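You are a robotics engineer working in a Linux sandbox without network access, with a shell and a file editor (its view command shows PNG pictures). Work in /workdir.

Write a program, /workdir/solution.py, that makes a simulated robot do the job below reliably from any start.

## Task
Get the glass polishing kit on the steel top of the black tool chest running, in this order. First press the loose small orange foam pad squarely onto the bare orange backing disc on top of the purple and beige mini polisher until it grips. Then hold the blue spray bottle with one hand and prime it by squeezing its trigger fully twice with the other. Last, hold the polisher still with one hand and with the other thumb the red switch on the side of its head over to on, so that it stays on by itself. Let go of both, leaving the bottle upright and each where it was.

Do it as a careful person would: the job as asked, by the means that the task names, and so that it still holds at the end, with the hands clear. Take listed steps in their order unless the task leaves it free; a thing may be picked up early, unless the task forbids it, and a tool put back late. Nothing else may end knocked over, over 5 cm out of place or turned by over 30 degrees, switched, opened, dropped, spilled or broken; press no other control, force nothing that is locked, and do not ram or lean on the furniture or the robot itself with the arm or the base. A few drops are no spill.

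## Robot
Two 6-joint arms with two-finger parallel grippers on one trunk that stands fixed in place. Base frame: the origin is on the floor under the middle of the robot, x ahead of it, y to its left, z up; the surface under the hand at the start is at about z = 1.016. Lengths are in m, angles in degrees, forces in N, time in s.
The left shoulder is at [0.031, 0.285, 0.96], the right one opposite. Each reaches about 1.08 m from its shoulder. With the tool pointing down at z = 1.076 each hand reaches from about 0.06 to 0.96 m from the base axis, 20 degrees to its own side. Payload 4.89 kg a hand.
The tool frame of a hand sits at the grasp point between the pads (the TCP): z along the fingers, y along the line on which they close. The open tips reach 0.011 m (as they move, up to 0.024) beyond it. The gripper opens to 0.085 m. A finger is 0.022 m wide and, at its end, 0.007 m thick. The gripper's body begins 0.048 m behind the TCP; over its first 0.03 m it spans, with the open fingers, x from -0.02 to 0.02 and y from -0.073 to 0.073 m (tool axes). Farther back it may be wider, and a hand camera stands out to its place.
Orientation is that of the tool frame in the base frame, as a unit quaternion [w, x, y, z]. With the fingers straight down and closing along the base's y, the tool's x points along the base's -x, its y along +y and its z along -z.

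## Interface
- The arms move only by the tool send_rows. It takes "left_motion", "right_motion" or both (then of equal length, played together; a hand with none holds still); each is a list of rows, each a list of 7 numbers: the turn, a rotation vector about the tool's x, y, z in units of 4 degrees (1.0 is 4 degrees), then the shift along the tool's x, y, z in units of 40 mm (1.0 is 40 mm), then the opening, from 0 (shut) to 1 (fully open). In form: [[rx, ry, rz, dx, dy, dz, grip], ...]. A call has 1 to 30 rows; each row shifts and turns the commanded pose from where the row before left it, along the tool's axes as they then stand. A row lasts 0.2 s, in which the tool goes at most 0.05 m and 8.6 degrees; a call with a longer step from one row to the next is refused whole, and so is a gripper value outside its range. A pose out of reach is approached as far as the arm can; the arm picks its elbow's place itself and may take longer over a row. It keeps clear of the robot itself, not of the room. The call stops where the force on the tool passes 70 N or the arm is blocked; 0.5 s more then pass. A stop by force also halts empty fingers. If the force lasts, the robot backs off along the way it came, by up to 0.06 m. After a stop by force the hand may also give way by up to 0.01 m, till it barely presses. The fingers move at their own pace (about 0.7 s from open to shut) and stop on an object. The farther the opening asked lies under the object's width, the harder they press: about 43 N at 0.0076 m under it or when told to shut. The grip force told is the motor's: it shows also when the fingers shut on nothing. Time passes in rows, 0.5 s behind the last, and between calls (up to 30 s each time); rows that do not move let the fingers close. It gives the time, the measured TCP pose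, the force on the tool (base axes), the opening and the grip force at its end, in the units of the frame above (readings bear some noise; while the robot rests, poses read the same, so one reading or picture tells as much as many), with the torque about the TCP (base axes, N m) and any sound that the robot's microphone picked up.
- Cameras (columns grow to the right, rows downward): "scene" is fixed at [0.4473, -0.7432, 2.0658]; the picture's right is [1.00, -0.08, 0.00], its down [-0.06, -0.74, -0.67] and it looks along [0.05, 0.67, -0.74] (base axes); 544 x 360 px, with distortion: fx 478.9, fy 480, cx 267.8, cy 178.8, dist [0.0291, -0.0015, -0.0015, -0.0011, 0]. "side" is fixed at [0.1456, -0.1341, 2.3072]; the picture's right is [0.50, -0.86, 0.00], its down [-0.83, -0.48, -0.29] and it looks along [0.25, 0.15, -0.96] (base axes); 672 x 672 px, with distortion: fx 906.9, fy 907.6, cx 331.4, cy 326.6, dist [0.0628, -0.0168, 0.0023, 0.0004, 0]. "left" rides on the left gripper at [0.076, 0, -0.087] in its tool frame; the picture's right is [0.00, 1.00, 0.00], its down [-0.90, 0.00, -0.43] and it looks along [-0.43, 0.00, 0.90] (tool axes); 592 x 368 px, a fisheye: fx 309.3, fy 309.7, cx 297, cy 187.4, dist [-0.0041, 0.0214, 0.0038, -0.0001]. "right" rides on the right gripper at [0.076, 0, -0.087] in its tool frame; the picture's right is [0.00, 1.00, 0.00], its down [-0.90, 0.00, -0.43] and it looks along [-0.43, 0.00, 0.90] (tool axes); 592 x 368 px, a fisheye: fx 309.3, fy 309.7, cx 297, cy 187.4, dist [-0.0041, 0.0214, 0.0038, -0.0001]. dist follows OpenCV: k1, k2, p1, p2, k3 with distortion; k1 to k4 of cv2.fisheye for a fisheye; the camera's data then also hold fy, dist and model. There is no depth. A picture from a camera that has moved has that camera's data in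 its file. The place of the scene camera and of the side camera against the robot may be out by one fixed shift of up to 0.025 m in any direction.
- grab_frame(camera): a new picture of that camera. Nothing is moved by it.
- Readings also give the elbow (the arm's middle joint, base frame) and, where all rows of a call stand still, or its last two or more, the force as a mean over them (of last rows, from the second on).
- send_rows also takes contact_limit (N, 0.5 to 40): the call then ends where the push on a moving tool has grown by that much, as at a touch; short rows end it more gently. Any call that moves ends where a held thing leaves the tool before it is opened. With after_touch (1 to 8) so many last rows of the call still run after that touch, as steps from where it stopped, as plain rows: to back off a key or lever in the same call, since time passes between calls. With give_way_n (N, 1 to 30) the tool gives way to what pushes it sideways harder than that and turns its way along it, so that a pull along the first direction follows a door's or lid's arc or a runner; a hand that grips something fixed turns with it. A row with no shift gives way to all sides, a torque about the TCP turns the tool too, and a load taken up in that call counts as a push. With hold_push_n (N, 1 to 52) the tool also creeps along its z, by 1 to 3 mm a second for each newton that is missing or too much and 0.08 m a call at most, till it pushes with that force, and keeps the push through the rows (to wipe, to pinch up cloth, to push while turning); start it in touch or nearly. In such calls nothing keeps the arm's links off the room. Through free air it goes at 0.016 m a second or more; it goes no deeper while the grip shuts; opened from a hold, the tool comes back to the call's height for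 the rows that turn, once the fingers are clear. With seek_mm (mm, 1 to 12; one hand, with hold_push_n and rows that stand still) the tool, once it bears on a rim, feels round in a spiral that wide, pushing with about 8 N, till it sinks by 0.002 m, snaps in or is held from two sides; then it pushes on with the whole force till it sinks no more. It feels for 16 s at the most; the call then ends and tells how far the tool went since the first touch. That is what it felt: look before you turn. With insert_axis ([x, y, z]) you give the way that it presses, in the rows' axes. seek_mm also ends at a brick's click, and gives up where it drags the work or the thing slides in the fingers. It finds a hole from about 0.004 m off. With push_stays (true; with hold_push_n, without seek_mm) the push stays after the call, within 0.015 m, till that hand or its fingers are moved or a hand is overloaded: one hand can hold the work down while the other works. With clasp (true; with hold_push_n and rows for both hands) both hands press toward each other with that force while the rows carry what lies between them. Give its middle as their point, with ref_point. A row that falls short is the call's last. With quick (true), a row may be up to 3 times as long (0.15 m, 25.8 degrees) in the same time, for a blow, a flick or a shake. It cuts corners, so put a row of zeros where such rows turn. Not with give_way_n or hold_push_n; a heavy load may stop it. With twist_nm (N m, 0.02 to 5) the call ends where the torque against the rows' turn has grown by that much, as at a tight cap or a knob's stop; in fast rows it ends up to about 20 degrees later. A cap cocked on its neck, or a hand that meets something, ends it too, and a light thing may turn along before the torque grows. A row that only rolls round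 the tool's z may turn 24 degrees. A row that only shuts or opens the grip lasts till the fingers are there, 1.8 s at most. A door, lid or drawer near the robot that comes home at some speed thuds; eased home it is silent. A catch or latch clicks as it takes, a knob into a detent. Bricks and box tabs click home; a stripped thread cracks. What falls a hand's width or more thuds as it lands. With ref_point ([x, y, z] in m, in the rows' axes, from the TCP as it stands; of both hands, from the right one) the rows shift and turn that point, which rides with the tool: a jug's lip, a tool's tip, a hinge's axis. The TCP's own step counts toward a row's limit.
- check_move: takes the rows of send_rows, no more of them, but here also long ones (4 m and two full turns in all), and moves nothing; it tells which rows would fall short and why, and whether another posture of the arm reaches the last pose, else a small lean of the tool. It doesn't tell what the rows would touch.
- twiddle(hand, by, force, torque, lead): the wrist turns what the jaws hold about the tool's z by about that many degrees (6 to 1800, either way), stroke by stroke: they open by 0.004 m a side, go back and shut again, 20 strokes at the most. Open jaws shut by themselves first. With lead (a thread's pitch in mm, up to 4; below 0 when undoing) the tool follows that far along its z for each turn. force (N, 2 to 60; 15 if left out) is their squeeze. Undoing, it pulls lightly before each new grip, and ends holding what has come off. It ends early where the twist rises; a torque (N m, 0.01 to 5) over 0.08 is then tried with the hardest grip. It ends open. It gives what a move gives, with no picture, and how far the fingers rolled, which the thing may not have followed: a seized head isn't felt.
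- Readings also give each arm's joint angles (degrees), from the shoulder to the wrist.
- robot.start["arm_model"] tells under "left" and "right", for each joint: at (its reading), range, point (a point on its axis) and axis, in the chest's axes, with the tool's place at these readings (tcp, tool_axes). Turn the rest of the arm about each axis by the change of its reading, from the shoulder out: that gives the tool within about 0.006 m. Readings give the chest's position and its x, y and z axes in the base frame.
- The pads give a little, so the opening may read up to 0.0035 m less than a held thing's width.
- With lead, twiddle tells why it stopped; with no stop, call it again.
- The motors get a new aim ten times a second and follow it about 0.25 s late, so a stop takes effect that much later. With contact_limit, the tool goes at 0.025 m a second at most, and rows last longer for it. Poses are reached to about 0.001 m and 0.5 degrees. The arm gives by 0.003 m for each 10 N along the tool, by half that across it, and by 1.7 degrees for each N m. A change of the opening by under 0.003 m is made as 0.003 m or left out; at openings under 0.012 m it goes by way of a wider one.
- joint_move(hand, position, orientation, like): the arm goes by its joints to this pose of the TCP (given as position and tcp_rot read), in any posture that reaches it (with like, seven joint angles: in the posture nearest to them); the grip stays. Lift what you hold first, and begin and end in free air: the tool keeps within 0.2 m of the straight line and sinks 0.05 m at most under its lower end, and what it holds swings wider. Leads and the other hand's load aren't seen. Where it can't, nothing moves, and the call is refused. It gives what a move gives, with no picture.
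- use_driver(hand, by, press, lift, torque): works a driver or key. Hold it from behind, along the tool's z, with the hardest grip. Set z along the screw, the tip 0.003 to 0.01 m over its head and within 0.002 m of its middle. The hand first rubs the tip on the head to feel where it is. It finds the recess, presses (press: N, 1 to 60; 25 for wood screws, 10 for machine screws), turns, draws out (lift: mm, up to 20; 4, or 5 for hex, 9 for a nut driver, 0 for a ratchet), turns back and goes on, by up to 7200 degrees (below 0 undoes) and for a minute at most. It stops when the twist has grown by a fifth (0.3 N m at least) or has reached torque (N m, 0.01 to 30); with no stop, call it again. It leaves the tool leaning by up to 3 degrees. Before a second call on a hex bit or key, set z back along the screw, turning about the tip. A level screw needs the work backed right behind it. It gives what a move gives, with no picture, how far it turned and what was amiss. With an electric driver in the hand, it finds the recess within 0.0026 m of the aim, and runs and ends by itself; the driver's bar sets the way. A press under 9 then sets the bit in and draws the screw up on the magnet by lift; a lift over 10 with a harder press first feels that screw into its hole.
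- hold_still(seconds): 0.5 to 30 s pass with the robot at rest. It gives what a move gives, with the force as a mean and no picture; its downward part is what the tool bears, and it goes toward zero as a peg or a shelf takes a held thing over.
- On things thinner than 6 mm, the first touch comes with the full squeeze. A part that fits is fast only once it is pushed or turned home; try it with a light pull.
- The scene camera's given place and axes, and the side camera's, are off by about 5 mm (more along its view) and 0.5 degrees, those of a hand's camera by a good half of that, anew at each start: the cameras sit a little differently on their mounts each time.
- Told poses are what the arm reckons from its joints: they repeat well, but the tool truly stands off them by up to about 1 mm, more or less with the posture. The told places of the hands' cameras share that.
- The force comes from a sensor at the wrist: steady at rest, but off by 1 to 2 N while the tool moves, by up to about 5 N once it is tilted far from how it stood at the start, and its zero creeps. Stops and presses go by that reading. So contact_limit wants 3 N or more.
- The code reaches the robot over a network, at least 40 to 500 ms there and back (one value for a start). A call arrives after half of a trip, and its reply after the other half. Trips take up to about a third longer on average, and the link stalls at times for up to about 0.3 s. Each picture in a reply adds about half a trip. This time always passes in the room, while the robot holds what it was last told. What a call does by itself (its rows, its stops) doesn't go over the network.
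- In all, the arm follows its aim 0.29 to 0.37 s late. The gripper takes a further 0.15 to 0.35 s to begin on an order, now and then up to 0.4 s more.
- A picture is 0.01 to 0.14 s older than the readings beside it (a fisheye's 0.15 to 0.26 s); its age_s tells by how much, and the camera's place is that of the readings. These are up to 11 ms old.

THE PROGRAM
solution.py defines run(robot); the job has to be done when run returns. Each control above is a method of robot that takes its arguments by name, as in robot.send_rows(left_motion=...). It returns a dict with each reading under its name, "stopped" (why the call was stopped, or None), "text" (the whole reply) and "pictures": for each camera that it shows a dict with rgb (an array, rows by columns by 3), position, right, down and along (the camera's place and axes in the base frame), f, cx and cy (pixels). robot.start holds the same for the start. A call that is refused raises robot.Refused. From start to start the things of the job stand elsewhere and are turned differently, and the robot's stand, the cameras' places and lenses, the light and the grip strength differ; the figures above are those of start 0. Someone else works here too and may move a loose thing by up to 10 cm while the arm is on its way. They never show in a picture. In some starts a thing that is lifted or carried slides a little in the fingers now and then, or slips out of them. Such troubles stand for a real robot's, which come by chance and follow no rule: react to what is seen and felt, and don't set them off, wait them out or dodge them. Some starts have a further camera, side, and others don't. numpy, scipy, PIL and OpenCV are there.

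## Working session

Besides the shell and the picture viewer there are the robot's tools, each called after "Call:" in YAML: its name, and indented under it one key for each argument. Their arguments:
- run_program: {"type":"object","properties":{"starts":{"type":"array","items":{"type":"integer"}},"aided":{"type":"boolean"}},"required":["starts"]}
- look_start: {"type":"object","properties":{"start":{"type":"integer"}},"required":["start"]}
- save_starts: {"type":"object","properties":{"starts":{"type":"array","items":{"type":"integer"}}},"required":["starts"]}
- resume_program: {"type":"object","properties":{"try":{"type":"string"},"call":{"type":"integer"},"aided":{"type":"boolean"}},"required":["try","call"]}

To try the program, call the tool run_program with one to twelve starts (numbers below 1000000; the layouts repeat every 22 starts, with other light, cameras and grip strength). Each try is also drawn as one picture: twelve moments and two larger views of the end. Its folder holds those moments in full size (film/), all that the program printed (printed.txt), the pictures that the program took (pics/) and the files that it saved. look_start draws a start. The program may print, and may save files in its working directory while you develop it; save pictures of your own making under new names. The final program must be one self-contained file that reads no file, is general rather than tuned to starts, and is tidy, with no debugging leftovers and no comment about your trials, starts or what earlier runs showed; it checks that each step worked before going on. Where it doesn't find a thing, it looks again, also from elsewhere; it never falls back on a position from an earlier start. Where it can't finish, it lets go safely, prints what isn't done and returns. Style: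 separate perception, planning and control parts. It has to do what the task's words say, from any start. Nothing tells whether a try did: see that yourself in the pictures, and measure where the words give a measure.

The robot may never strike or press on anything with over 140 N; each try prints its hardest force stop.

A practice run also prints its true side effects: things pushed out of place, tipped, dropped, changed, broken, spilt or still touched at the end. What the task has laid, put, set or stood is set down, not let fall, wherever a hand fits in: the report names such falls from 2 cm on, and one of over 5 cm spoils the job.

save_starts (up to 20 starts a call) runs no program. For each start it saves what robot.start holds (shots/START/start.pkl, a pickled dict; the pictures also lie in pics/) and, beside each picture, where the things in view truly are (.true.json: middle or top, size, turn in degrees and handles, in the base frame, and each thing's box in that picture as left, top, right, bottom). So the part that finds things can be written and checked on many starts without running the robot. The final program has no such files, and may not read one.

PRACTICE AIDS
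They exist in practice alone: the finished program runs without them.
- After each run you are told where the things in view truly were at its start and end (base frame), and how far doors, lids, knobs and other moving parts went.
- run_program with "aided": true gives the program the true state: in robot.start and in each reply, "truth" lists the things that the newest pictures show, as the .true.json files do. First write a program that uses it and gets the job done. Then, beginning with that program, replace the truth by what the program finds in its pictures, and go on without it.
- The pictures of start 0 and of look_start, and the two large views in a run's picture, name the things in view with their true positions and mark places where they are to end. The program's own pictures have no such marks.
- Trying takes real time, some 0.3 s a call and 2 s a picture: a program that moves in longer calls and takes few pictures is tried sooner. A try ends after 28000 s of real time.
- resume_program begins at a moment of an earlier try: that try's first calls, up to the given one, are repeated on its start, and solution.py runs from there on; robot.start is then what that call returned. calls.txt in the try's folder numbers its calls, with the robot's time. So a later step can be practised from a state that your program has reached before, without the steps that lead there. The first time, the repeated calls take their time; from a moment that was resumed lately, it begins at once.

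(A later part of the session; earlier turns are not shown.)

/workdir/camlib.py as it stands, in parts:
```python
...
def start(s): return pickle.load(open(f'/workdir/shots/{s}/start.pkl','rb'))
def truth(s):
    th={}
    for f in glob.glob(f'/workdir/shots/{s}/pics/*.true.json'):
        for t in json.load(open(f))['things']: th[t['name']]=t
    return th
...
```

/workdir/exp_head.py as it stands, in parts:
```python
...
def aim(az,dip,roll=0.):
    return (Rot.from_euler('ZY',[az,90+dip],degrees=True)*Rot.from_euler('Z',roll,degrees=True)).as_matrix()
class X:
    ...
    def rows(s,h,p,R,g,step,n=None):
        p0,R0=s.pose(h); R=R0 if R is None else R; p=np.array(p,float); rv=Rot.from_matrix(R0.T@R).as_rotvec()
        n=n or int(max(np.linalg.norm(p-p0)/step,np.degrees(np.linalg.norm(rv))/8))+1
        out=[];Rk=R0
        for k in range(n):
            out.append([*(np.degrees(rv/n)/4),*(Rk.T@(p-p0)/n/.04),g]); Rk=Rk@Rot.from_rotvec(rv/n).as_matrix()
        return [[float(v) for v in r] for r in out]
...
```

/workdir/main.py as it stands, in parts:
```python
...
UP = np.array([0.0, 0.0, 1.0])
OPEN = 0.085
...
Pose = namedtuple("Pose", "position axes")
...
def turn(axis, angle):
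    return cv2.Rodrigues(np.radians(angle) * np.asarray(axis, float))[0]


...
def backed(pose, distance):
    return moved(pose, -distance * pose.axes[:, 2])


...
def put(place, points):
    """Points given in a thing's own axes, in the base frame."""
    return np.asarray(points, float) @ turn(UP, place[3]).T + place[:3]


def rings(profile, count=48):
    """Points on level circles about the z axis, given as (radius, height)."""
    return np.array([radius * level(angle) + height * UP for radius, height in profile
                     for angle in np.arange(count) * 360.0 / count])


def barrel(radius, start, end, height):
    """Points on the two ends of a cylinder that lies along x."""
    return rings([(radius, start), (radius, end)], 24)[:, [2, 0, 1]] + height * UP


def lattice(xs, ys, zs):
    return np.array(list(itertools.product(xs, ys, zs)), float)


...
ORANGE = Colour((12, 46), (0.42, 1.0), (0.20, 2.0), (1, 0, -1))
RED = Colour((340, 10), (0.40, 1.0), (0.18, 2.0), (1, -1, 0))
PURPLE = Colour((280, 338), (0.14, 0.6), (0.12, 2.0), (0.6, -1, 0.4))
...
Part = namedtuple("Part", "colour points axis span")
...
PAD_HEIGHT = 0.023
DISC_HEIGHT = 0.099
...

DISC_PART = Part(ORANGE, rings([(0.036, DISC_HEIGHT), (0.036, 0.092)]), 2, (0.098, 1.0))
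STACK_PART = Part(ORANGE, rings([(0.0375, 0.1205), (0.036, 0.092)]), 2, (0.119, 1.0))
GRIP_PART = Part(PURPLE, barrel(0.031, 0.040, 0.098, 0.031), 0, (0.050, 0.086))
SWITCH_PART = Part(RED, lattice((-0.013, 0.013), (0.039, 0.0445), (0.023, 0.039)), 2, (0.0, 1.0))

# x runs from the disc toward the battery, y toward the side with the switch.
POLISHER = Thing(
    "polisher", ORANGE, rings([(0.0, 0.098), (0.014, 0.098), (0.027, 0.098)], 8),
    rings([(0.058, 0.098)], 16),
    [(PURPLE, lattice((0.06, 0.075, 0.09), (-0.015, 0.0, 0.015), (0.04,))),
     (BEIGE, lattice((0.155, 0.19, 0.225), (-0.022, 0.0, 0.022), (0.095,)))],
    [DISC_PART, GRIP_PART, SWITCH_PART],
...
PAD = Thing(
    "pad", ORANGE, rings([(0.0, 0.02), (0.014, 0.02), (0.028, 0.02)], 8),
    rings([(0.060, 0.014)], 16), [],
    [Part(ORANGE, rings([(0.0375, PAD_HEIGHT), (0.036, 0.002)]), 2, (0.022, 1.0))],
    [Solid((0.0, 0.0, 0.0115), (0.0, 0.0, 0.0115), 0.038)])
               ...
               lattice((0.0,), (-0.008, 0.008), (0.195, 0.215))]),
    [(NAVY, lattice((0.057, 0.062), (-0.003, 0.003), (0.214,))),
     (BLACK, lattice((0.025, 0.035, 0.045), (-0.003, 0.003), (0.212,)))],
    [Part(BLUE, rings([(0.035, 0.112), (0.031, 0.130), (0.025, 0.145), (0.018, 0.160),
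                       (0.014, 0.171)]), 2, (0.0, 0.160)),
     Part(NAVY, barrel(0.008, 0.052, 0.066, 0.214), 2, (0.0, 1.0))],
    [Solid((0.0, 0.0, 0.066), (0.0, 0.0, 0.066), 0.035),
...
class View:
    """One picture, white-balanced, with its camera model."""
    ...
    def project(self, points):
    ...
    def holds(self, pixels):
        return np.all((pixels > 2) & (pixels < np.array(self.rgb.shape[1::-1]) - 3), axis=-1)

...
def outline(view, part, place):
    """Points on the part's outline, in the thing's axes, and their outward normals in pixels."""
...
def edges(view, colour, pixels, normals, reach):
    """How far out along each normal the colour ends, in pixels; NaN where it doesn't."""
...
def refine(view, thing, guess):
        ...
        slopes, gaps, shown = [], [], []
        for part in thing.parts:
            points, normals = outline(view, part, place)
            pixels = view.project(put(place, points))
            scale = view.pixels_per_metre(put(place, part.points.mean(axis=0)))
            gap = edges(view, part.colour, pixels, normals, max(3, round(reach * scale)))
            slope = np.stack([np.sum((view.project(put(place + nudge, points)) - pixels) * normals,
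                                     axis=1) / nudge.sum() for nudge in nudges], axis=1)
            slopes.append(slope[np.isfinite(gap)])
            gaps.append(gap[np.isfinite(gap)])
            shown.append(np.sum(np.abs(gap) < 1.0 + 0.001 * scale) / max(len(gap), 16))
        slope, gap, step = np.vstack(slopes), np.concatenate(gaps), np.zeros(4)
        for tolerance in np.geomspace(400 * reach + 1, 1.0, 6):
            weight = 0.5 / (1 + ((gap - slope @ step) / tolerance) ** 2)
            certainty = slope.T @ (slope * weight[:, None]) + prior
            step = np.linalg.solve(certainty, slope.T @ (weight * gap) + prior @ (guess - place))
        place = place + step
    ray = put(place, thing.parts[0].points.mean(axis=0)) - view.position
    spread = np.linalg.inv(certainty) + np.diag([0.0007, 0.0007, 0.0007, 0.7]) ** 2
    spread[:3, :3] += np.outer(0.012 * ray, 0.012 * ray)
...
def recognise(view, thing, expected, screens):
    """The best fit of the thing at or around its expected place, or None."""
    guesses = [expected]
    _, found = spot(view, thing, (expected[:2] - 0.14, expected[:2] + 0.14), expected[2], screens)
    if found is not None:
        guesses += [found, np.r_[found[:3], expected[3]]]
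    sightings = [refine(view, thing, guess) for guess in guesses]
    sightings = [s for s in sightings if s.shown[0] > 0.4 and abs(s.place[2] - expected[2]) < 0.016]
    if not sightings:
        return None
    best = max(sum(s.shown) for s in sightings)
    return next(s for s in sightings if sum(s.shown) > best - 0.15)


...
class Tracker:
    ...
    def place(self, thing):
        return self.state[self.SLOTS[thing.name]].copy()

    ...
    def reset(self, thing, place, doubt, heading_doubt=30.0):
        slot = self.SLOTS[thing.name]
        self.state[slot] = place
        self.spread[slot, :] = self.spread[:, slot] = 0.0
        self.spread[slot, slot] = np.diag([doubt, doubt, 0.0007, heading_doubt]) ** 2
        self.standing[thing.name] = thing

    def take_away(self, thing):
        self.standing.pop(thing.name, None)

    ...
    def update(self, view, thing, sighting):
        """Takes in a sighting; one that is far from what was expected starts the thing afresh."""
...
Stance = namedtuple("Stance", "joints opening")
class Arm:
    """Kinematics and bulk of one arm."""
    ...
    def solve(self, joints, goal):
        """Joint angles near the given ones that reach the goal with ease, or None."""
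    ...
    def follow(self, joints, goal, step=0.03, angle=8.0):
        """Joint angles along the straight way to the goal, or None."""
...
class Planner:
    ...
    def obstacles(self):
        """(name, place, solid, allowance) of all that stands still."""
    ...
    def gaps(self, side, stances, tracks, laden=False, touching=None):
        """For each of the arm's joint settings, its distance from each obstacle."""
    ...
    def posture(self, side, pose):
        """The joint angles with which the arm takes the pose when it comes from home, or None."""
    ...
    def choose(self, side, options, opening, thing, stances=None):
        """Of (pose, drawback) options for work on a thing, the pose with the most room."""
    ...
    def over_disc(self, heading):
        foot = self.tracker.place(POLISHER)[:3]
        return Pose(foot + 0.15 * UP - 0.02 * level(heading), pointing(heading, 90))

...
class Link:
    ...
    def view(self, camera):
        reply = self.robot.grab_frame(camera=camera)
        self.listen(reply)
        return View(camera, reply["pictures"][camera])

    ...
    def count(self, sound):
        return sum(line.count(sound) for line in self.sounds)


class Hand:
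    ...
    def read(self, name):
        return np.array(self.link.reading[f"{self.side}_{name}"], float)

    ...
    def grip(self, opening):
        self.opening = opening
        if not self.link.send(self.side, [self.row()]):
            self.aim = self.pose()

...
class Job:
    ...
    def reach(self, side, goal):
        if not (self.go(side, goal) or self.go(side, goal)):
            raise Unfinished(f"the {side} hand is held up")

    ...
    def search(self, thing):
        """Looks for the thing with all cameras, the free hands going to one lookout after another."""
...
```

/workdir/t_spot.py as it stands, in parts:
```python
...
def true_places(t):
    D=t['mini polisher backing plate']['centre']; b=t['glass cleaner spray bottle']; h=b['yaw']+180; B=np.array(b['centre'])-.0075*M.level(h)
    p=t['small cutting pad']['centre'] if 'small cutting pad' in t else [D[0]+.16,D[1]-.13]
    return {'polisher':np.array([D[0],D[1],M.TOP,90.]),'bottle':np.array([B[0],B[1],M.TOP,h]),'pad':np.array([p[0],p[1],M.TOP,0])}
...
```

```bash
            self.close_in("left", thing, stations + [lambda: backed(grasp(), distance)])
            goal = grasp()
            self.reach("left", backed(goal, distance - 0.005))
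            if not hand.feel(goal, 5.0):
                hand.grip(width - 0.010)
                if hand.grips(width - 0.006, width + 0.005, 12.0):
                    self.tracker.centre_in(thing, goal, point)
                    return
            self.release(distance - np.linalg.norm(goal.position - hand.aim.position))
        raise Unfinished(f"the {thing.name} can't be held")

    def release(self, distance):
        self.left.grip(OPEN)
        self.left.travel([backed(self.left.aim, distance)], 0.02)

    def aim_at(self, thing, touch, distance, rise):
        """Measures the held thing with the right camera, from in front of where it is touched."""
        for _ in range(3):
            before = touch(self.stances())
            self.reach("right", moved(backed(before, distance), rise * UP))
            seen = self.observe("right", thing) is not None
            if seen and apart(before.position, touch(self.stances()).position) < 0.012:
                return
            distance += 0.0 if seen else 0.03

    def squeeze_trigger(self, ready, ahead):
        """One stroke, on past the pump's click until the trigger meets its stop, and back."""
        hand, clicks = self.right, self.link.count("click")
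        idle, full = hand.read("force"), False
        for depth in np.arange(0.034, 0.047, 0.0025):
            full = (hand.feel(moved(ready, -depth * ahead), 26.0, 0.004)
                    or (hand.read("force") - idle) @ ahead > 15.0)
            if full:
                break
        hand.travel([ready], 0.01)
        return full and self.link.count("click") > clicks and self.left.grips(0.06, 0.078, 10.0)

    def switch_on(self):
        self.hold(self.polisher, HANDLE, self.planner.polisher_grasp, 0.115, 0.062, [])
        for _ in range(3):
            self.aim_at(POLISHER_SIDE, self.planner.switch_touch, 0.04, 0.0)
            lookout = self.right.aim
            clicked = self.thumb_switch()
            self.reach("right", lookout)
            self.right.grip(OPEN)
            if self.running() or clicked:
                break
        self.release(0.115)
        running = self.running()
        if not running:
            raise Unfinished("the polisher's lamp is off")

    def thumb_switch(self):
        """Presses the rocker in small steps until it clicks over."""
        hand, clicks = self.right, self.link.count("click")
        outward = level(self.tracker.place(POLISHER)[3] + 90)
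        touch = self.planner.switch_touch(self.stances())
        hand.grip(0.0)
        self.reach("right", moved(touch, 0.010 * outward))
        for depth in np.arange(0.0, 0.009, 0.0015):
            met = hand.feel(moved(touch, -depth * outward), 10.0, 0.002)
            if met or self.link.count("click") > clicks:
                break
        hand.travel([moved(touch, 0.012 * outward)], 0.01)
        return self.link.count("click") > clicks

    def running(self):
        view = self.observe("right", POLISHER_SIDE)
        return view is not None and lamp_lit(view, self.tracker.expected(view, POLISHER))

    def withdraw(self):
        """Sets down what is carried, lets go and takes both hands home."""
        if self.carrying:
            self.right.feel(Pose(np.r_[self.right.aim.position[:2], TOP + 0.018], self.right.aim.axes), 3.0)
            self.carrying = False
        for side in ("right", "left"):
            hand = self.hands[side]
            if hand.opening > 0.0 and hand.opening < OPEN:
                hand.grip(OPEN)
            self.go(side, HOME[side])


def run(robot):
    job = Job(robot)
    steps = [("finding the kit", job.survey), ("fitting the pad", job.fit_pad),
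             ("priming the bottle", job.prime_bottle), ("switching the polisher on", job.switch_on)]
    try:
        while steps:
            steps[0][1]()
            print("Done:", steps.pop(0)[0])
    except (Unfinished, robot.Refused) as reason:
        print(f"Stopped because {reason}. Not done:", ", ".join(name for name, _ in steps))
    try:
        job.withdraw()
    except (Unfinished, robot.Refused) as reason:
        print(f"The hands aren't back home because {reason}.")
E
cat > t_spot.py <<'E'
import main as M, camlib as C, numpy as np, time
np.set_printoptions(precision=3,suppress=True,linewidth=200)
def true_places(t):
    D=t['mini polisher backing plate']['centre']; b=t['glass cleaner spray bottle']; h=b['yaw']+180; B=np.array(b['centre'])-.0075*M.level(h)
    p=t['small cutting pad']['centre'] if 'small cutting pad' in t else [D[0]+.16,D[1]-.13]
    return {'polisher':np.array([D[0],D[1],M.TOP,90.]),'bottle':np.array([B[0],B[1],M.TOP,h]),'pad':np.array([p[0],p[1],M.TOP,0])}
class R:
    def __init__(s,d): s.start=d
if __name__=='__main__':
  for s in range(22):
    d=C.start(s); T=true_places(C.truth(s)); V={c:M.View(c,p) for c,p in d['pictures'].items()}; J=M.Job(R(d))
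    for th in (M.POLISHER,M.BOTTLE,M.PAD):
        out=[]
        for c in ('scene','side','left','right'):
            sc,pl=M.spot(V[c],th,M.WORK_AREA,M.TOP,J.screens(th))
            out.append('%s %.2f'%(c[:2],sc)+(' %4d %4d'%(1000*np.linalg.norm((pl-T[th.name])[:2]),M.wrapped(pl[3]-T[th.name][3])) if pl is not None else ' '*10))
        for cams in (('scene','left','right'),('scene','side','left','right')):
            ok=J.find(th,[V[c] for c in cams]); pl=J.tracker.place(th); out.append('=> %4d %4d'%(1000*M.apart(pl,T[th.name]),M.wrapped(pl[3]-T[th.name][3])) if ok else '=> none     ')
        print('%2d %-9s'%(s,th.name),' | '.join(out))
E
python3 t_spot.py
```

```text
 0 polisher  sc 0.77   13    6 | si 0.91   18   -6 | le 0.79    0   10 | ri 0.43  144   54 | =>    5   10 | =>    9   10
 0 bottle    sc 0.52    7   -3 | si 0.59   25   33 | le 0.99    5   -7 | ri 0.12  191  145 | =>    2   -7 | =>    3   -7
 0 pad       sc 1.00    8    0 | si 1.00   14    0 | le 0.49  419    0 | ri 1.00    8    0 | =>    3    0 | =>    4    0
 1 polisher  sc 0.88   15    2 | si 0.83   15    2 | le 0.24  278 -138 | ri 0.52    9  -18 | =>   11    2 | =>   12    2
 1 bottle    sc 1.00   19  156 | si 1.00   19    4 | le 0.29   80   88 | ri 0.31   15  -52 | =>   19  156 | =>   19  156
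 1 pad       sc 1.00   16    0 | si 1.00   16    0 | le 0.61  330    0 | ri 0.79   32    0 | =>   24    0 | =>   21    0
 2 polisher  sc 0.45    5   10 | si 0.81   14    2 | le 0.55   18   10 | ri 0.42  144   26 | =>   18   10 | =>   16   10
 2 bottle    sc 1.00    8 -145 | si 0.65    8   -1 | le 0.72   12   15 | ri 0.27  215   75 | =>   10   15 | =>    8   15
 2 pad       sc 0.54   24    0 | si 1.00   10    0 | le 0.45  419    0 | ri 0.90   12    0 | =>   14    0 | =>   11    0
 3 polisher  sc 0.65   16   -2 | si 0.75    8  -10 | le 0.45   26   50 | ri 0.50    2  110 | =>   16   -2 | =>   10  -10
 3 bottle    sc 1.00   17    2 | si 0.97   12    6 | le 0.72   12  -22 | ri 0.21   21  130 | =>   14  -22 | =>   13  -22
 3 pad       sc 0.98   11    0 | si 1.00    8    0 | le 0.41  311    0 | ri 1.00    6    0 | =>    1    0 | =>    3    0
 4 polisher  sc 0.88   13    2 | si 0.92   13    2 | le 0.34    8   50 | ri 0.75    0    6 | =>    5    6 | =>    7    6
 4 bottle    sc 0.95   18   -7 | si 0.76   23  -55 | le 0.83   11   -7 | ri 0.88    4    1 | =>    3    1 | =>    6    1
 4 pad       sc 1.00   14    0 | si 1.00   16    0 | le 0.45  411    0 | ri 1.00   14    0 | =>    5    0 | =>    6    0
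 5 polisher  sc 0.74   16   10 | si 0.84   21   -2 | le 0.31   30   50 | ri 0.77   11    6 | =>   12    6 | =>   14    6
 5 bottle    sc 1.00   26    1 | si 0.89   22   53 | le 0.62   19  -11 | ri 0.65    7    5 | =>   16    1 | =>   17    1
 5 pad       sc 0.87   27    0 | si 0.75   25    0 | le 0.63  303    0 | ri 0.98    4    0 | =>   12    0 | =>   15    0
 6 polisher  sc 0.75   16    6 | si 0.64    8   10 | le 0.86   10   10 | ri 0.49   10  -22 | =>   12   10 | =>   10   10
 6 bottle    sc 0.90   15   23 | si 1.00   13   -9 | le 0.79    8   -9 | ri 0.47   23  115 | =>   11   -9 | =>    8   -9
 6 pad       sc 1.00   16    0 | si 1.00   12    0 | le 0.57  327    0 | ri 0.81   32    0 | =>   23    0 | =>   19    0
 7 polisher  sc 0.68   20    6 | si 0.78   24    2 | le 0.22   32   46 | ri 0.63    8   14 | =>   13   14 | =>   14   14
 7 bottle    sc 0.74  293  119 | si 1.00   22   -1 | le 0.18  242  -17 | ri 0.91   13   -5 | =>   13   -5 | =>    9   -5
 7 pad       sc 1.00   21    0 | si 1.00   29    0 | le 0.51  420    0 | ri 0.83    8    0 | =>    5    0 | =>   12    0
 8 polisher  sc 0.88    8   -2 | si 0.64    8   26 | le 0.24  262 -142 | ri 0.74    4   10 | =>    1   10 | =>    2   10
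 8 bottle    sc 0.92   10    4 | si 0.89   17    4 | le 1.00   13   -8 | ri 0.52    6  136 | =>    2   -8 | =>    2   -8
 8 pad       sc 1.00    8    0 | si 1.00   13    0 | le 0.62  313    0 | ri 1.00   18    0 | =>   10    0 | =>    3    0
 9 polisher  sc 0.61   24   38 | si 0.68   18  -10 | le 0.25  262 -142 | ri 0.45  146   78 | =>   24   38 | =>   20  -10
 9 bottle    sc 0.91    7    3 | si 1.00   23   -1 | le 0.42  232   51 | ri 0.16  285   91 | =>    7    3 | =>   15   -1
 9 pad       sc 0.86    4    0 | si 1.00   16    0 | le 0.46  421    0 | ri 0.96    6    0 | =>    3    0 | =>    5    0
10 polisher  sc 0.63    5   10 | si 0.84    5    2 | le 0.27  273 -138 | ri 0.71    4  -10 | =>    4  -10 | =>    4  -10
10 bottle    sc 0.52    6    3 | si 0.82    6    3 | le 0.48   11  -85 | ri 0.43   10   55 | =>    6    3 | =>    6    3
10 pad       sc 1.00    8    0 | si 1.00    5    0 | le 0.45  417    0 | ri 0.71    5    0 | =>    2    0 | =>    2    0
11 polisher  sc 0.67   13   10 | si 0.84   16   10 | le 0.25  153  -42 | ri 0.50    0   10 | =>   13   10 | =>   15   10
11 bottle    sc 0.54   19  171 | si 0.79   23   -9 | le 1.00    7  -53 | ri 0.25  140  -17 | =>    4  -53 | =>    9  -53
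11 pad       sc 1.00    8    0 | si 1.00   11    0 | le 0.63  298    0 | ri 0.82   14    0 | =>   11    0 | =>   10    0
12 polisher  sc 0.70   36    6 | si 0.89   14   -6 | le 0.23  262 -138 | ri 0.44  143   54 | =>   36    6 | =>   21   -6
12 bottle    sc 0.93   14 -144 | si 0.99   13   16 | le 0.19  178   -4 | ri 0.00           | =>   14 -144 | =>   13   16
12 pad       sc 0.94   29    0 | si 1.00   11    0 | le 0.45  420    0 | ri 1.00    6    0 | =>    8    0 | =>    8    0
13 polisher  sc 0.90   20    2 | si 0.84   20    2 | le 0.22  193   18 | ri 0.46  144   82 | =>   20    2 | =>   20    2
13 bottle    sc 0.89   18  -18 | si 1.00   12    2 | le 0.38   11  -86 | ri 0.94   14  -10 | =>   13  -10 | =>   10  -10
13 pad       sc 1.00   17    0 | si 1.00   16    0 | le 0.56  318    0 | ri 1.00    8    0 | =>    4    0 | =>    6    0
14 polisher  sc 0.77   15   14 | si 0.60   11   10 | le 0.50   28   14 | ri 0.52   17  -22 | =>   18  -22 | =>   16  -22
14 bottle    sc 0.54   33   92 | si 0.56   16  -52 | le 0.26  121  168 | ri 0.41  147   80 | =>   33   92 | =>   24  -52
14 pad       sc 0.67   11    0 | si 1.00   16    0 | le 0.33  429    0 | ri 0.87   44    0 | =>   32    0 | =>   26    0
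15 polisher  sc 0.82   16    2 | si 0.85   16  -10 | le 0.32   28   30 | ri 0.66    4   14 | =>    9   14 | =>   11   14
15 bottle    sc 1.00   16 -144 | si 0.90   10   -8 | le 0.95    4   -8 | ri 0.28  180    8 | =>    9   -8 | =>    6   -8
15 pad       sc 1.00   12    0 | si 1.00   20    0 | le 0.47  420    0 | ri 0.86   37    0 | =>   22    0 | =>   21    0
16 polisher  sc 0.77   17    2 | si 0.72   11    2 | le 0.54   17    6 | ri 0.74    1   10 | =>    9   10 | =>    8   10
16 bottle    sc 1.00    4 -147 | si 1.00   10   -3 | le 0.82   18  -15 | ri 0.37    9  125 | =>    8  -15 | =>    7  -15
16 pad       sc 0.82   11    0 | si 1.00   12    0 | le 0.49  298    0 | ri 1.00   14    0 | =>   12    0 | =>    7    0
17 polisher  sc 0.50   33    6 | si 0.89   18    2 | le 0.24  264 -138 | ri 0.48  140   70 | => none      | =>   18    2
17 bottle    sc 0.77   13   -2 | si 1.00   26   -2 | le 0.89    5  -14 | ri 0.16  221  102 | =>    6  -14 | =>   13  -14
17 pad       sc 0.54   16    0 | si 1.00   16    0 | le 0.48  423    0 | ri 0.97    6    0 | =>    5    0 | =>    7    0
18 polisher  sc 0.83   17   -2 | si 0.71    9    2 | le 0.81   12   10 | ri 0.52    7  -14 | =>    7   10 | =>    8   10
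18 bottle    sc 0.90   20  -11 | si 0.87   13  -39 | le 0.34   12 -119 | ri 0.78   12  -11 | =>   13  -11 | =>    9  -11
18 pad       sc 1.00   20    0 | si 1.00   14    0 | le 0.44  418    0 | ri 0.92   38    0 | =>   30    0 | =>   25    0
19 polisher  sc 0.75   14    6 | si 0.66   15  -10 | le 0.28   41   10 | ri 0.51   14   10 | =>   14   10 | =>   14   10
19 bottle    sc 0.80   18    6 | si 0.51   14   -2 | le 0.23  104   98 | ri 0.18  196   98 | =>   18    6 | =>   17    6
19 pad       sc 1.00   12    0 | si 1.00   12    0 | le 0.42  426    0 | ri 0.85    1    0 | =>    5    0 | =>    7    0
20 polisher  sc 0.74   12    2 | si 0.95   12    2 | le 0.27   38   54 | ri 0.71   19   -2 | =>   11   -2 | =>    9   -2
20 bottle    sc 0.99    7    0 | si 1.00   18   40 | le 1.00    3   -4 | ri 0.16  194  132 | =>    2   -4 | =>    7   -4
20 pad       sc 0.84   12    0 | si 1.00   10    0 | le 0.33  330    0 | ri 0.98    4    0 | =>    4    0 | =>    5    0
21 polisher  sc 0.72   13    6 | si 0.74   13    2 | le 0.30  174  -54 | ri 0.54   18    2 | =>   16    2 | =>   14    2
21 bottle    sc 0.81  328  -40 | si 0.85   17  -24 | le 0.12  272   76 | ri 0.95   28  -12 | =>   28  -12 | =>   23  -12
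21 pad       sc 1.00   12    0 | si 1.00   14    0 | le 0.71  323    0 | ri 0.95   10    0 | =>   10    0 | =>   10    0
```

```bash
cd /workdir && cat > t_fit.py <<'E'
import main as M, camlib as C, numpy as np, pickle, cv2, sys
from t_spot import true_places
np.set_printoptions(precision=1,suppress=True,linewidth=200)
def draw(view,thing,place,sc=2,name='',crop=True):
    im=(255*np.clip(view.rgb,0,1)**.8).astype(np.uint8)[:,:,::-1]; im=cv2.resize(im,None,fx=sc,fy=sc,interpolation=cv2.INTER_CUBIC); A=[]
    for part in thing.parts:
        pts,n=M.outline(view,part,place); px=view.project(M.put(place,pts)); g=M.edges(view,part.colour,px,n,4); A.append(view.project(M.put(place,part.points)))
        for p,nn,gg in zip(px,n,g):
            cv2.circle(im,tuple(int(round(v)) for v in ((p+.5)*sc-.5)),1,(0,255,0) if np.isfinite(gg) else (0,0,255),-1)
            if np.isfinite(gg): cv2.circle(im,tuple(int(round(v)) for v in ((p+nn*gg+.5)*sc-.5)),1,(255,255,0),-1)
    if crop:
        A=np.vstack(A); A=A[view.holds(A)] if view.holds(A).any() else np.array([[296,184.]]); c=(A.min(0)+A.max(0))/2*sc; W,H=250*sc,250*sc
        x=int(np.clip(c[0]-W/2,0,im.shape[1]-W)); y=int(np.clip(c[1]-H/2,0,im.shape[0]-H)); im=im[y:y+H,x:x+W].copy()
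    cv2.putText(im,name,(5,18),0,.6,(0,255,255),2); return im
def grid(ims,cols,out):
    while len(ims)%cols: ims.append(np.zeros_like(ims[0]))
    cv2.imwrite(out,np.vstack([np.hstack(ims[i:i+cols]) for i in range(0,len(ims),cols)]))
if __name__=='__main__':
    T=true_places(C.truth(0)); P={}
    for r in ('003','004','006'):
        for k,v in pickle.load(open(f'runs/{r}_start0/pics.pkl','rb')).items(): P[r[2]+k]=v
    on=np.array([.6,-.07,M.TOP+.099,0]); ims=[]
    for n,th,pl in [('3disc_a',M.POLISHER,0),('3disc_b',M.POLISHER,0),('3disc_c',M.POLISHER,0),('4disc',M.POLISHER,0),('4carry',M.POLISHER,0),('4pad_hi',M.PAD,0),('4pad_lo',M.PAD,0),('6placed',M.PAD,on),('6hold_hi',M.POLISHER_WITH_PAD,0),('3sw_a',M.POLISHER_SIDE,0),('3sw_b',M.POLISHER_SIDE,0),('3sw_c',M.POLISHER_SIDE,0),('3bot_a',M.BOTTLE,0),('3bot_b',M.BOTTLE,0),('3bot_c',M.BOTTLE,0),('3bot_d',M.BOTTLE,0),('4bot_far',M.BOTTLE,0),('4bot_pre',M.BOTTLE,0),('4trig_far',M.BOTTLE,0),('4sw_far',M.POLISHER_SIDE,0)]:
        v=M.View('left',P[n]); t=T[th.name] if pl is 0 else pl
        s=M.recognise(v,th,t+(.004,-.003,0,4),np.zeros((0,4)))
        if s is None: print(n,'none'); ims.append(draw(v,th,t,name=n+' NONE')); continue
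        e=s.place-t; print(n,'err',e*(1e3,1e3,1e3,1),'cam',1e3*e[:3]@v.axes,'sd',np.sqrt(np.diag(s.spread))*(1e3,1e3,1e3,1),np.round(s.shown,2).tolist())
        ims.append(draw(v,th,s.place,name=n))
    grid(ims,4,'v/a.jpg')
E
python3 t_fit.py 2>&1 | grep -v Warn
```

```text
  v=M.View('left',P[n]); t=T[th.name] if pl is 0 else pl
3disc_a err [ 1.9 -0.5 -4.6 -0.4] cam [-0.5 -0.3  5. ] sd [1.7 0.7 2.2 0.8] [1.0, 1.0, 0.85]
3disc_b err [ 0.6 -0.9 -3.8 -0.5] cam [-0.9 -1.1  3.7] sd [1.2 0.7 1.7 0.7] [1.0, 0.92, 0.74]
3disc_c err [-1.   1.4 -3.8 -1.3] cam [ 1.  -0.4  4. ] sd [0.7 1.2 1.7 1.3] [1.0, 0.0, 0.38]
4disc err [ 1.  -0.8 -3.9 -0.6] cam [-0.8 -0.8  4. ] sd [1.4 0.7 1.9 0.7] [1.0, 0.96, 0.82]
4carry err [ 0.1 -1.2 -3.5  0.1] cam [-1.2 -1.4  3.2] sd [0.7 0.7 1.7 0.7] [0.9, 0.96, 0.0]
4pad_hi err [-3.7 -0.9  5.9  3.4] cam [-0.9 -0.8 -6.9] sd [1.2 0.7 2.1 5.4] [1.0]
4pad_lo err [-3.4 -0.8  3.9  0.9] cam [-0.8 -1.4 -5. ] sd [1.2 0.7 1.6 4.9] [1.0]
6placed err [-3.8 -1.2  4.2  4.3] cam [-1.2 -1.7 -5.4] sd [1.2 0.7 1.7 5. ] [1.0]
6hold_hi err [-3.1  0.6  0.3 -0.6] cam [-3.1 -0.4 -0.6] sd [0.7 2.8 1.7 0.7] [0.98, 1.0, 0.53]
3sw_a err [  9.1  -3.7 -12.2  -5.9] cam [-3.6 -0.9 15.2] sd [3.1 2.2 3.7 2.9] [0.97]
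3sw_b err [10.  -5.6 -4.8 -7.1] cam [-5.6  0.7 11.1] sd [3.1 3.1 1.4 4.3] [1.0]
3sw_c err [  8.2 -10.4 -10.3  -6.1] cam [-3.8  5.7 15.4] sd [3.  2.7 2.8 3.1] [1.0]
3bot_a err [-2.  -1.3  1.   1.5] cam [ 1.1  0.7 -2.3] sd [1.8 3.9 1.1 1. ] [0.98, 0.62]
3bot_b err [-1.9 -1.1  0.9 -0. ] cam [ 0.1  0.5 -2.3] sd [2.7 2.  0.9 0.8] [0.92, 1.0]
3bot_c err [-0.6 -3.8 -0.3 -5.8] cam [-2.6 -0.1  2.8] sd [1.8 2.3 0.9 2.3] [0.74, 0.62]
3bot_d err [-1.3 -3.   0.1 -2.2] cam [-2.8  0.3  1.7] sd [1.7 2.2 0.8 1.7] [0.7, 0.47]
4bot_far err [-1.4 -2.5  0.3  3.3] cam [-2.8  0.4  0.7] sd [2.1 2.2 0.9 2.1] [0.71, 0.68]
4bot_pre err [-0.4 -3.4  0.8 -1.3] cam [-2.7  1.   2.1] sd [1.8 1.9 0.8 1.5] [0.63, 0.44]
4trig_far err [  2.1   1.2  -0.5 -87.1] cam [-0.2 -0.5  2.5] sd [3.1 2.2 0.9 4.2] [0.74, 0.24]
4sw_far none
```

View /workdir/v/a.jpg

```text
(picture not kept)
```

```bash
cd /workdir && cat > t_dims.py <<'E'
import main as M, camlib as C, numpy as np, pickle, cv2, copy
from t_spot import true_places
from scipy.optimize import least_squares
np.set_printoptions(precision=2,suppress=True,linewidth=200)
T=true_places(C.truth(0)); P={}
for r in ('003','004','006'):
    for k,v in pickle.load(open(f'runs/{r}_start0/pics.pkl','rb')).items(): P[r[2]+k]=v
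on=np.array([.6,-.07,M.TOP+.099,0])
L=[('3disc_a',M.POLISHER,None,'right'),('3disc_b',M.POLISHER,None,'right'),('3disc_c',M.POLISHER,None,'right'),('4disc',M.POLISHER,None,'right'),('4carry',M.POLISHER,None,'right'),('4pad_hi',M.PAD,None,'right'),('4pad_lo',M.PAD,None,'right'),('4pad_in',M.PAD,None,'right'),('6placed',M.PAD,on,'right'),('6hold_hi',M.POLISHER_WITH_PAD,None,'left'),('3sw_a',M.POLISHER_SIDE,None,'right'),('3sw_b',M.POLISHER_SIDE,None,'right'),('3sw_c',M.POLISHER_SIDE,None,'right'),('3bot_a',M.BOTTLE,None,'right'),('3bot_b',M.BOTTLE,None,'right'),('3bot_c',M.BOTTLE,None,'left'),('3bot_d',M.BOTTLE,None,'left'),('4bot_far',M.BOTTLE,None,'left'),('4bot_pre',M.BOTTLE,None,'left')]
D0=dict(dr=36,dz=99,pr=37.5,pz=23,gr=31,gz=31,sl=13,sh=8,sy=44.5,sb=39,sz=31,sx=0,r0=35,z0=112,r1=31,r2=25,r3=18,nr=8,n0=52,n1=66,nz=214,bx=0,by=0)
SD=dict.fromkeys(D0,3.); SD.update(dz=.5,pz=.5,gz=.5,bx=.5,by=.5,sz=.7)
def pts(name,d):
    d={k:v/1e3 for k,v in d.items()}
    if name=='disc': return M.rings([(d['dr'],d['dz'])],96)
    if name=='stack': return M.rings([(d['pr'],.0975+d['pz'])],96)
    if name=='pad': return M.rings([(d['pr'],d['pz'])],96)
    if name=='grip': return M.barrel(d['gr'],.045,.09,d['gz'])
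    if name=='switch':
        f=M.lattice((-d['sl'],d['sl']),(d['sy']-.039,),(-d['sh'],d['sh']))@M.turn(M.UP,-7).T
        b=M.lattice((-d['sl'],d['sl']),(d['sb']-.039,),(-d['sh'],d['sh']))
        return np.vstack([f,b])+(d['sx'],.039,d['sz'])
    if name=='sh': return M.rings([(d['r0'],d['z0']),(d['r1'],.13),(d['r2'],.145),(d['r3'],.16)])+(d['bx'],d['by'],0)
    if name=='noz': return M.barrel(d['nr'],d['n0'],d['n1'],d['nz'])+(d['bx'],d['by'],0)
def pname(p,th):
    return 'disc' if p is M.DISC_PART else 'stack' if p is M.STACK_PART else 'grip' if p is M.GRIP_PART else 'switch' if p is M.SWITCH_PART else 'pad' if th is M.PAD else 'sh' if p.colour is M.BLUE else 'noz'
O=[]
for n,th,pl,cam in L:
    v=M.View(cam,P[n]); t=T[th.name] if pl is None else pl
    s=M.recognise(v,th,t,np.zeros((0,4)))
    for part in th.parts:
        p,nn=M.outline(v,part,s.place); px=v.project(M.put(s.place,p)); g=M.edges(v,part.colour,px,nn,5); k=np.isfinite(g)
        if k.sum()>8: O.append((n,v,cam,t,pname(part,th),(px+nn*g[:,None])[k],nn[k]))
keys=list(D0)
def res(x,verbose=False):
    d=dict(zip(keys,x[12:])); out=[x[:12]/np.array([3,3,5,.3,.3,.3]*2),[(d[k]-D0[k])/SD[k] for k in keys]]
    for n,v,cam,t,pn,e,nn in O:
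        c=x[:6] if cam=='right' else x[6:12]; w=copy.copy(v); w.position=v.position+v.axes@c[:3]/1e3; w.axes=v.axes@cv2.Rodrigues(np.radians(c[3:]))[0]
        r=(w.project(M.put(t,pts(pn,d)))@nn.T).max(0)-np.sum(e*nn,1); out.append(r*3/np.sqrt(len(r)))
        if verbose: print(n,pn,len(r),'%.2f %.2f'%(np.median(r),np.median(abs(r))))
    return np.concatenate(out)
x=least_squares(res,np.r_[np.zeros(12),[D0[k] for k in keys]],loss='soft_l1',f_scale=.7,diff_step=None).x
res(x,True); print(x[:6],x[6:12]); print({k:round(float(v),1) for k,v in zip(keys,x[12:])})
E
python3 t_dims.py
```

```text
3disc_a disc 56 0.37 0.50
3disc_a grip 26 0.06 0.34
3disc_a switch 34 -0.19 0.49
3disc_b disc 64 0.08 0.34
3disc_b grip 25 0.05 0.45
3disc_b switch 34 0.33 0.73
3disc_c disc 64 -0.98 2.39
3disc_c switch 19 -0.52 1.49
4disc disc 60 0.23 0.47
4disc grip 25 0.02 0.23
4disc switch 33 -0.18 0.70
4carry disc 86 -0.18 0.29
4carry grip 25 -0.08 0.40
4pad_hi pad 68 0.15 0.52
4pad_lo pad 68 -0.04 0.38
4pad_in pad 68 -0.41 0.57
6placed pad 68 0.42 0.96
6hold_hi stack 58 -0.52 0.64
6hold_hi grip 26 -0.33 0.38
6hold_hi switch 27 0.37 0.57
3sw_a switch 33 0.15 0.43
3sw_b switch 34 -0.25 0.30
3sw_c switch 34 -0.22 0.68
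3bot_a sh 85 -0.28 0.43
3bot_a noz 30 0.27 0.56
3bot_b sh 83 -0.34 0.39
3bot_b noz 34 -0.06 0.36
3bot_c sh 65 0.23 0.43
3bot_c noz 32 0.12 0.41
3bot_d sh 57 -0.16 0.50
3bot_d noz 32 0.72 0.72
4bot_far sh 63 0.01 0.35
4bot_far noz 31 -0.97 1.08
4bot_pre sh 60 0.45 0.55
4bot_pre noz 9 -0.29 0.29
[ 2.2   0.77  1.07  0.45 -0.53  0.31] [ 2.55 -0.88 -0.92  0.02  0.04 -0.31]
{'dr': 35.8, 'dz': 94.8, 'pr': 39.0, 'pz': 21.1, 'gr': 30.4, 'gz': 29.5, 'sl': 12.3, 'sh': 7.2, 'sy': 43.5, 'sb': 40.4, 'sz': 29.5, 'sx': -0.7, 'r0': 35.1, 'z0': 111.5, 'r1': 30.6, 'r2': 23.8, 'r3': 17.3, 'nr': 7.6, 'n0': 52.0, 'n1': 62.5, 'nz': 213.9, 'bx': 0.2, 'by': -0.1}
```

```bash
cd /workdir && python3 - <<'E'
s=open('main.py').read()
def rep(a,b):
    global s
    assert s.count(a)==1,(s.count(a),a); s=s.replace(a,b)
rep('''DISC_PART = Part(ORANGE, rings([(0.036, DISC_HEIGHT), (0.036, 0.092)]), 2, (0.098, 1.0))
STACK_PART = Part(ORANGE, rings([(0.0375, 0.1205), (0.036, 0.092)]), 2, (0.119, 1.0))
GRIP_PART = Part(PURPLE, barrel(0.031, 0.040, 0.098, 0.031), 0, (0.050, 0.086))
SWITCH_PART = Part(RED, lattice((-0.013, 0.013), (0.039, 0.0445), (0.023, 0.039)), 2, (0.0, 1.0))
''','''DISC_PART = Part(ORANGE, rings([(0.0358, 0.096), (0.0358, 0.091)]), 2, (0.0955, 1.0))
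STACK_PART = Part(ORANGE, rings([(0.0387, 0.1193), (0.0358, 0.091)]), 2, (0.118, 1.0))
GRIP_PART = Part(PURPLE, barrel(0.0305, 0.040, 0.098, 0.030), 0, (0.050, 0.086))
SWITCH_PART = Part(RED, np.vstack([lattice((-0.0123,), (0.040, 0.045), (0.0228, 0.0372)),
                                   lattice((0.0123,), (0.040, 0.042), (0.0228, 0.0372))]), 2, (0.0, 1.0))
''')
rep('''rings([(0.0375, PAD_HEIGHT), (0.036, 0.002)]), 2, (0.022, 1.0))''','''rings([(0.0387, 0.0218), (0.036, 0.002)]), 2, (0.021, 1.0))''')
rep('''(0.035, 0.112), (0.031, 0.130), (0.025, 0.145), (0.018, 0.160),''','''(0.035, 0.1115), (0.0306, 0.130), (0.024, 0.145), (0.0173, 0.160),''')
rep('barrel(0.008, 0.052, 0.066, 0.214)','barrel(0.0076, 0.052, 0.0625, 0.214)')
rep('lattice((0.057, 0.062), (-0.003, 0.003), (0.214,))','lattice((0.055, 0.060), (-0.003, 0.003), (0.214,))')
rep('''            slopes.append(slope[np.isfinite(gap)])
            gaps.append(gap[np.isfinite(gap)])
            shown.append(np.sum(np.abs(gap) < 1.0 + 0.001 * scale) / max(len(gap), 16))
''','''            share = np.sum(np.abs(gap) < 1.0 + 0.001 * scale) / max(len(gap), 20)
            used = np.isfinite(gap) & (share > 0.4 or reach > 0.0035)
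            slopes.append(slope[used])
            gaps.append(gap[used])
            shown.append(share * (share > 0.4))
''')
rep('if s.shown[0] > 0.4 and abs','if s.shown[0] and abs')
rep('''        self.carrying = False
        hand.grip(OPEN)
        self.search(PAD)
        return False
''','''        self.carrying = False
        hand.grip(OPEN)
        self.reach("right", self.planner.over_disc(0))
        self.tracker.reset(PAD, self.tracker.place(POLISHER) + np.r_[DISC_HEIGHT * UP, 0.0], 0.02)
        if self.observe("right", PAD) is None:
            self.tracker.take_away(PAD)
            self.search(PAD)
        return False
''')
open('main.py','w').write(s)
E
python3 t_fit.py 2>&1 | grep -v Warn
cat > t_plan.py <<'E'
import main as M, camlib as C, numpy as np, time, sys, cv2
from scipy.spatial.transform import Rotation
from t_spot import true_places
np.set_printoptions(precision=3,suppress=True,linewidth=200)
class Fake:
    class Refused(Exception): pass
    def __init__(s,d):
        s.start=d; s.r=dict(d); s.arm={h:M.Arm(d['arm_model'][h],d) for h in M.SIDES}; s.q={h:s.arm[h].rest.copy() for h in M.SIDES}
        s.aim={}; s.t=0; s.trace=[]
        for h in M.SIDES:
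            w,x,y,z=d[h+'_tcp_rot']; s.aim[h]=M.Pose(np.array(d[h+'_position']),Rotation.from_quat([x,y,z,w]).as_matrix())
    def send_rows(s,contact_limit=None,**k):
        (name,rows),=k.items(); h=name[:-7]; r=s.r=dict(s.r); r['stopped']=None; r['text']=''; assert len(rows)<=30
        if contact_limit==3.0: rows=rows[:10]; r['stopped']='x'
        if contact_limit==22.0: rows=rows[:10]; r['stopped']='x'; r['text']='heard: snap'
        if contact_limit==26.0: r['stopped']='x'; r['text']='heard: click'
        if contact_limit==10.0: r['text']='heard: click'
        for row in rows:
            p,R=s.aim[h]; assert np.linalg.norm(row[:3])*4<8.6 and np.linalg.norm(row[3:6])*.04<.05 and 0<=row[6]<=1
            s.aim[h]=M.Pose(p+R@np.array(row[3:6])*.04,R@cv2.Rodrigues(np.radians(np.array(row[:3])*4))[0])
            q=s.arm[h].solve(s.q[h],s.aim[h]); assert q is not None,'ik'; s.q[h]=q; s.t+=.2
        s.t+=.8; o=rows[-1][6]*.085; r[h+'_width']=o if o>.08 or o==0 else o+(.009 if h=='left' else .002); r[h+'_finger_force']=0 if o>.08 else 30
        r[h+'_position']=s.aim[h].position; x,y,z,w=Rotation.from_matrix(s.aim[h].axes).as_quat(); r[h+'_tcp_rot']=[w,x,y,z]; r[h+'_joint angles']=np.insert(s.q[h],2,0)
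        return r
def desc(p):
    z=p.axes[:,2]; return 'az%4.0f dip%3.0f'%(np.degrees(np.arctan2(z[1],z[0])),np.degrees(np.arcsin(-z[2])))+' x(%.2f %.2f %.2f)'%tuple(p.axes[:,0])
def trial(s,T,verbose=False):
    f=Fake(C.start(s)); J=M.Job(f); log=[]
    def find(th,views): J.tracker.reset(th,T[th.name],.015); return True
    def observe(side,th):
        pl=T[th.name] if th is not M.PAD or J.tracker.place(th)[2]<M.TOP+.05 else T['polisher']+(0,0,.099,0)
        J.tracker.reset(th,pl,.001,1); return 1
    J.find=find; J.observe=observe; J.running=lambda:True; J.link.view=lambda c:None
    route=J.planner.route; choose=J.planner.choose; picks={}
    def route2(side,st,goal,laden=False):
        t0=time.time(); c=route(side,st,goal,laden); dt=time.time()-t0
        if c is None: log.append(('NOWAY',side,goal.position,desc(goal))); return c
        tr=[st[side].joints]
        for k in c: tr+=J.planner.arms[side].follow(tr[-1],k)
        g=J.planner.gaps(side,st,tr,laden); names=[o[0] for o in J.planner.obstacles()]+['arm']; j=g.min(0).argmin()
        log.append((side,len(c),len(tr),names[j],round(1e3*g[:,j].min()),round(1e3*min(g[0,j],g[-1,j])),round(dt,1),goal.position)); return c
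    def choose2(side,options,opening,thing,stances=None):
        p=choose(side,options,opening,thing,stances); st={**(stances or {}),side:M.Stance(None,opening)}
        g=J.planner.gaps(side,st,[J.planner.posture(side,p),J.planner.posture(side,M.backed(p,.07))],touching=thing.name).min(0); names=[o[0] for o in J.planner.obstacles()]+['arm']
        picks[side,thing.name]=desc(p)+' '+' '.join('%s %d'%(n[:4],1e3*v) for n,v in zip(names,g) if v<.02); return p
    J.planner.route=route2; J.planner.choose=choose2; t0=time.time(); msg='ok'
    try:
        for st in (J.survey,J.fit_pad,J.prime_bottle,J.switch_on,J.withdraw): st()
    except (M.Unfinished,AssertionError) as e: msg='FAIL %s %r'%(st.__name__,e)
    print(s,msg,'sim %.0f cpu %.0f'%(f.t,time.time()-t0),'bottle',T['bottle']-T['polisher']*(1,1,1,0))
    for k,v in picks.items(): print('    ',k,v) if verbose is not None else 0
    for l in log:
        if verbose or l[0]=='NOWAY' or l[4]<min(18,l[5]-3): print('       ',l)
    return msg
if __name__=='__main__':
    for s in map(int,sys.argv[1:]): trial(s,true_places(C.truth(s)),len(sys.argv)==2)
E
python3 t_plan.py 0
```

```text
  v=M.View('left',P[n]); t=T[th.name] if pl is 0 else pl
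3disc_a err [ 0.6 -0.4 -0.1 -0.2] cam [-0.4  0.5  0.3] sd [1.6 0.7 2.2 0.8] [1.0, 0.92, 0.84]
3disc_b err [ 0.  -0.9  0.1 -0.2] cam [-0.9  0.  -0. ] sd [1.2 0.7 1.7 0.7] [1.0, 0.92, 0.9]
3disc_c err [-1.   1.  -0.1 -0.8] cam [1.  0.9 0.5] sd [0.7 1.2 1.7 1.2] [1.0, 0.0, 0.48]
4disc err [ 0.1 -0.7  0.2 -0.2] cam [-0.7  0.2 -0.1] sd [1.4 0.7 1.9 0.7] [1.0, 0.92, 0.84]
4carry err [-0.  -1.2  0.2  0.2] cam [-1.2  0.1 -0.2] sd [0.7 0.7 1.7 0.7] [0.9, 1.0, 0.0]
4pad_hi err [-1.7 -0.9  2.8  4.5] cam [-0.9 -0.3 -3.3] sd [1.2 0.7 2.1 5.2] [1.0]
4pad_lo err [-1.4 -0.8  2.1  3.5] cam [-0.8 -0.3 -2.4] sd [1.2 0.7 1.6 4.9] [1.0]
6placed err [-2.2 -1.2  2.3  3.8] cam [-1.2 -1.  -3.1] sd [1.2 0.7 1.7 4.9] [1.0]
6hold_hi err [-3.2 -0.6  0.2 -0.6] cam [-3.2  0.6  0.2] sd [0.7 2.7 1.6 0.7] [1.0, 1.0, 0.81]
3sw_a err [-2.6 -3.4  3.7 -3.5] cam [-3.4  0.4 -4.5] sd [3.1 2.1 3.7 2.7] [0.97]
3sw_b err [-4.8 -1.5  2.1 -0.6] cam [-1.5 -0.5 -5.2] sd [3.  2.8 1.4 3.6] [1.0]
3sw_c err [-2.6 -2.5  1.1 -1.8] cam [-1.1  3.1 -1.8] sd [3.  2.7 2.8 3. ] [1.0]
3bot_a err [-2.1 -1.5  1.6  1.1] cam [ 1.1  1.2 -2.5] sd [1.8 3.9 1.1 0.9] [0.99, 0.88]
3bot_b err [-1.7 -1.   1.3  0. ] cam [ 0.2  1.  -2.1] sd [2.7 1.9 0.9 0.8] [0.93, 1.0]
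3bot_c err [-0.7 -3.8  0.1 -5.1] cam [-2.7  0.3  2.7] sd [1.8 2.3 0.9 2.3] [0.75, 1.0]
3bot_d err [-2.  -2.5  0.6  0.6] cam [-3.   0.7  0.8] sd [1.7 2.2 0.8 1.5] [0.71, 0.84]
4bot_far err [-1.9 -2.1  0.9  3.5] cam [-2.9  0.9  0.1] sd [2.1 2.2 0.9 2.2] [0.73, 0.91]
4bot_pre err [-1.6 -2.3  1.2  1.9] cam [-2.7  1.3  0.4] sd [1.8 1.9 0.8 1.3] [0.61, 0.5]
4trig_far err [0.4 0.2 0.5 0.8] cam [-0.1  0.5  0.4] sd [ 3.2  2.3  0.9 17.1] [0.73, 0.0]
4sw_far none
0 ok sim 132 cpu 5 bottle [ -0.126   0.325   0.    215.   ]
     ('right', 'pad') az   0 dip 90 x(-1.00 0.00 -0.00) top 10
     ('left', 'bottle') az -55 dip 30 x(-0.29 0.41 -0.87) bott 6 bott 17
     ('right', 'bottle') az  35 dip 30 x(-0.41 -0.29 -0.87) 
     ('left', 'polisher') az -90 dip 80 x(-0.00 -0.98 0.17) poli 10 poli 11 bott 19
     ('right', 'polisher') az  15 dip 55 x(-0.79 -0.21 -0.57) 
        ('left', 1, 5, 'bottle', 44, 44, 0.0, array([0.42 , 0.281, 1.296]))
        ('left', 1, 5, 'bottle', 48, 48, 0.0, array([0.36 , 0.33 , 1.326]))
        ('right', 1, 12, 'polisher', 16, 16, 0.0, array([ 0.597, -0.09 ,  1.166]))
        ('right', 2, 13, 'polisher', 18, 18, 0.0, array([ 0.58 , -0.07 ,  1.166]))
        ('right', 3, 34, 'cabinet', 17, 57, 1.1, array([ 0.76 , -0.2  ,  1.112]))
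        ('right', 1, 3, 'pad', 16, 16, 0.0, array([ 0.76 , -0.2  ,  1.065]))
        ('right', 1, 2, 'pad', 14, 14, 0.0, array([ 0.76 , -0.2  ,  1.062]))
        ('right', 1, 2, 'top', -3, -3, 0.0, array([ 0.76 , -0.2  ,  1.049]))
        ('right', 2, 7, 'polisher', 2, 2, 0.0, array([ 0.681, -0.136,  1.049]))
        ('right', 2, 5, 'polisher', 2, 2, 1.1, array([ 0.681, -0.136,  1.153]))
        ('right', 1, 2, 'polisher', 29, 29, 0.0, array([ 0.681, -0.136,  1.153]))
        ('right', 2, 26, 'polisher', -9, -9, 1.0, array([ 0.6  , -0.07 ,  1.153]))
        ('right', 1, 13, 'polisher', 23, 23, 0.0, array([ 0.36 , -0.28 ,  1.306]))
        ('left', 1, 5, 'bottle', 48, 48, 0.0, array([0.42 , 0.281, 1.296]))
        ('left', 2, 10, 'bottle', 26, 48, 0.0, array([0.432, 0.315, 1.148]))
        ('left', 1, 2, 'bottle', 35, 35, 0.0, array([0.435, 0.311, 1.146]))
        ('right', 1, 17, 'bottle', 68, 68, 0.0, array([0.361, 0.176, 1.246]))
        ('right', 1, 4, 'arm', 44, 44, 0.0, array([0.387, 0.194, 1.183]))
        ('right', 1, 18, 'arm', 56, 56, 0.0, array([ 0.36 , -0.28 ,  1.306]))
        ('left', 3, 30, 'bottle', 29, 78, 0.5, array([0.6  , 0.034, 1.169]))
        ('left', 1, 2, 'polisher', 48, 48, 0.0, array([0.6  , 0.033, 1.164]))
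        ('right', 1, 12, 'polisher', 36, 36, 0.0, array([ 0.509, -0.086,  1.093]))
        ('right', 1, 3, 'polisher', 20, 20, 0.0, array([ 0.521, -0.08 ,  1.06 ]))
        ('right', 1, 3, 'top', 21, 21, 0.0, array([ 0.509, -0.086,  1.093]))
        ('right', 1, 12, 'polisher', 36, 36, 0.0, array([ 0.36 , -0.28 ,  1.306]))
        ('left', 2, 17, 'bottle', 34, 105, 0.0, array([0.36 , 0.33 , 1.326]))
```

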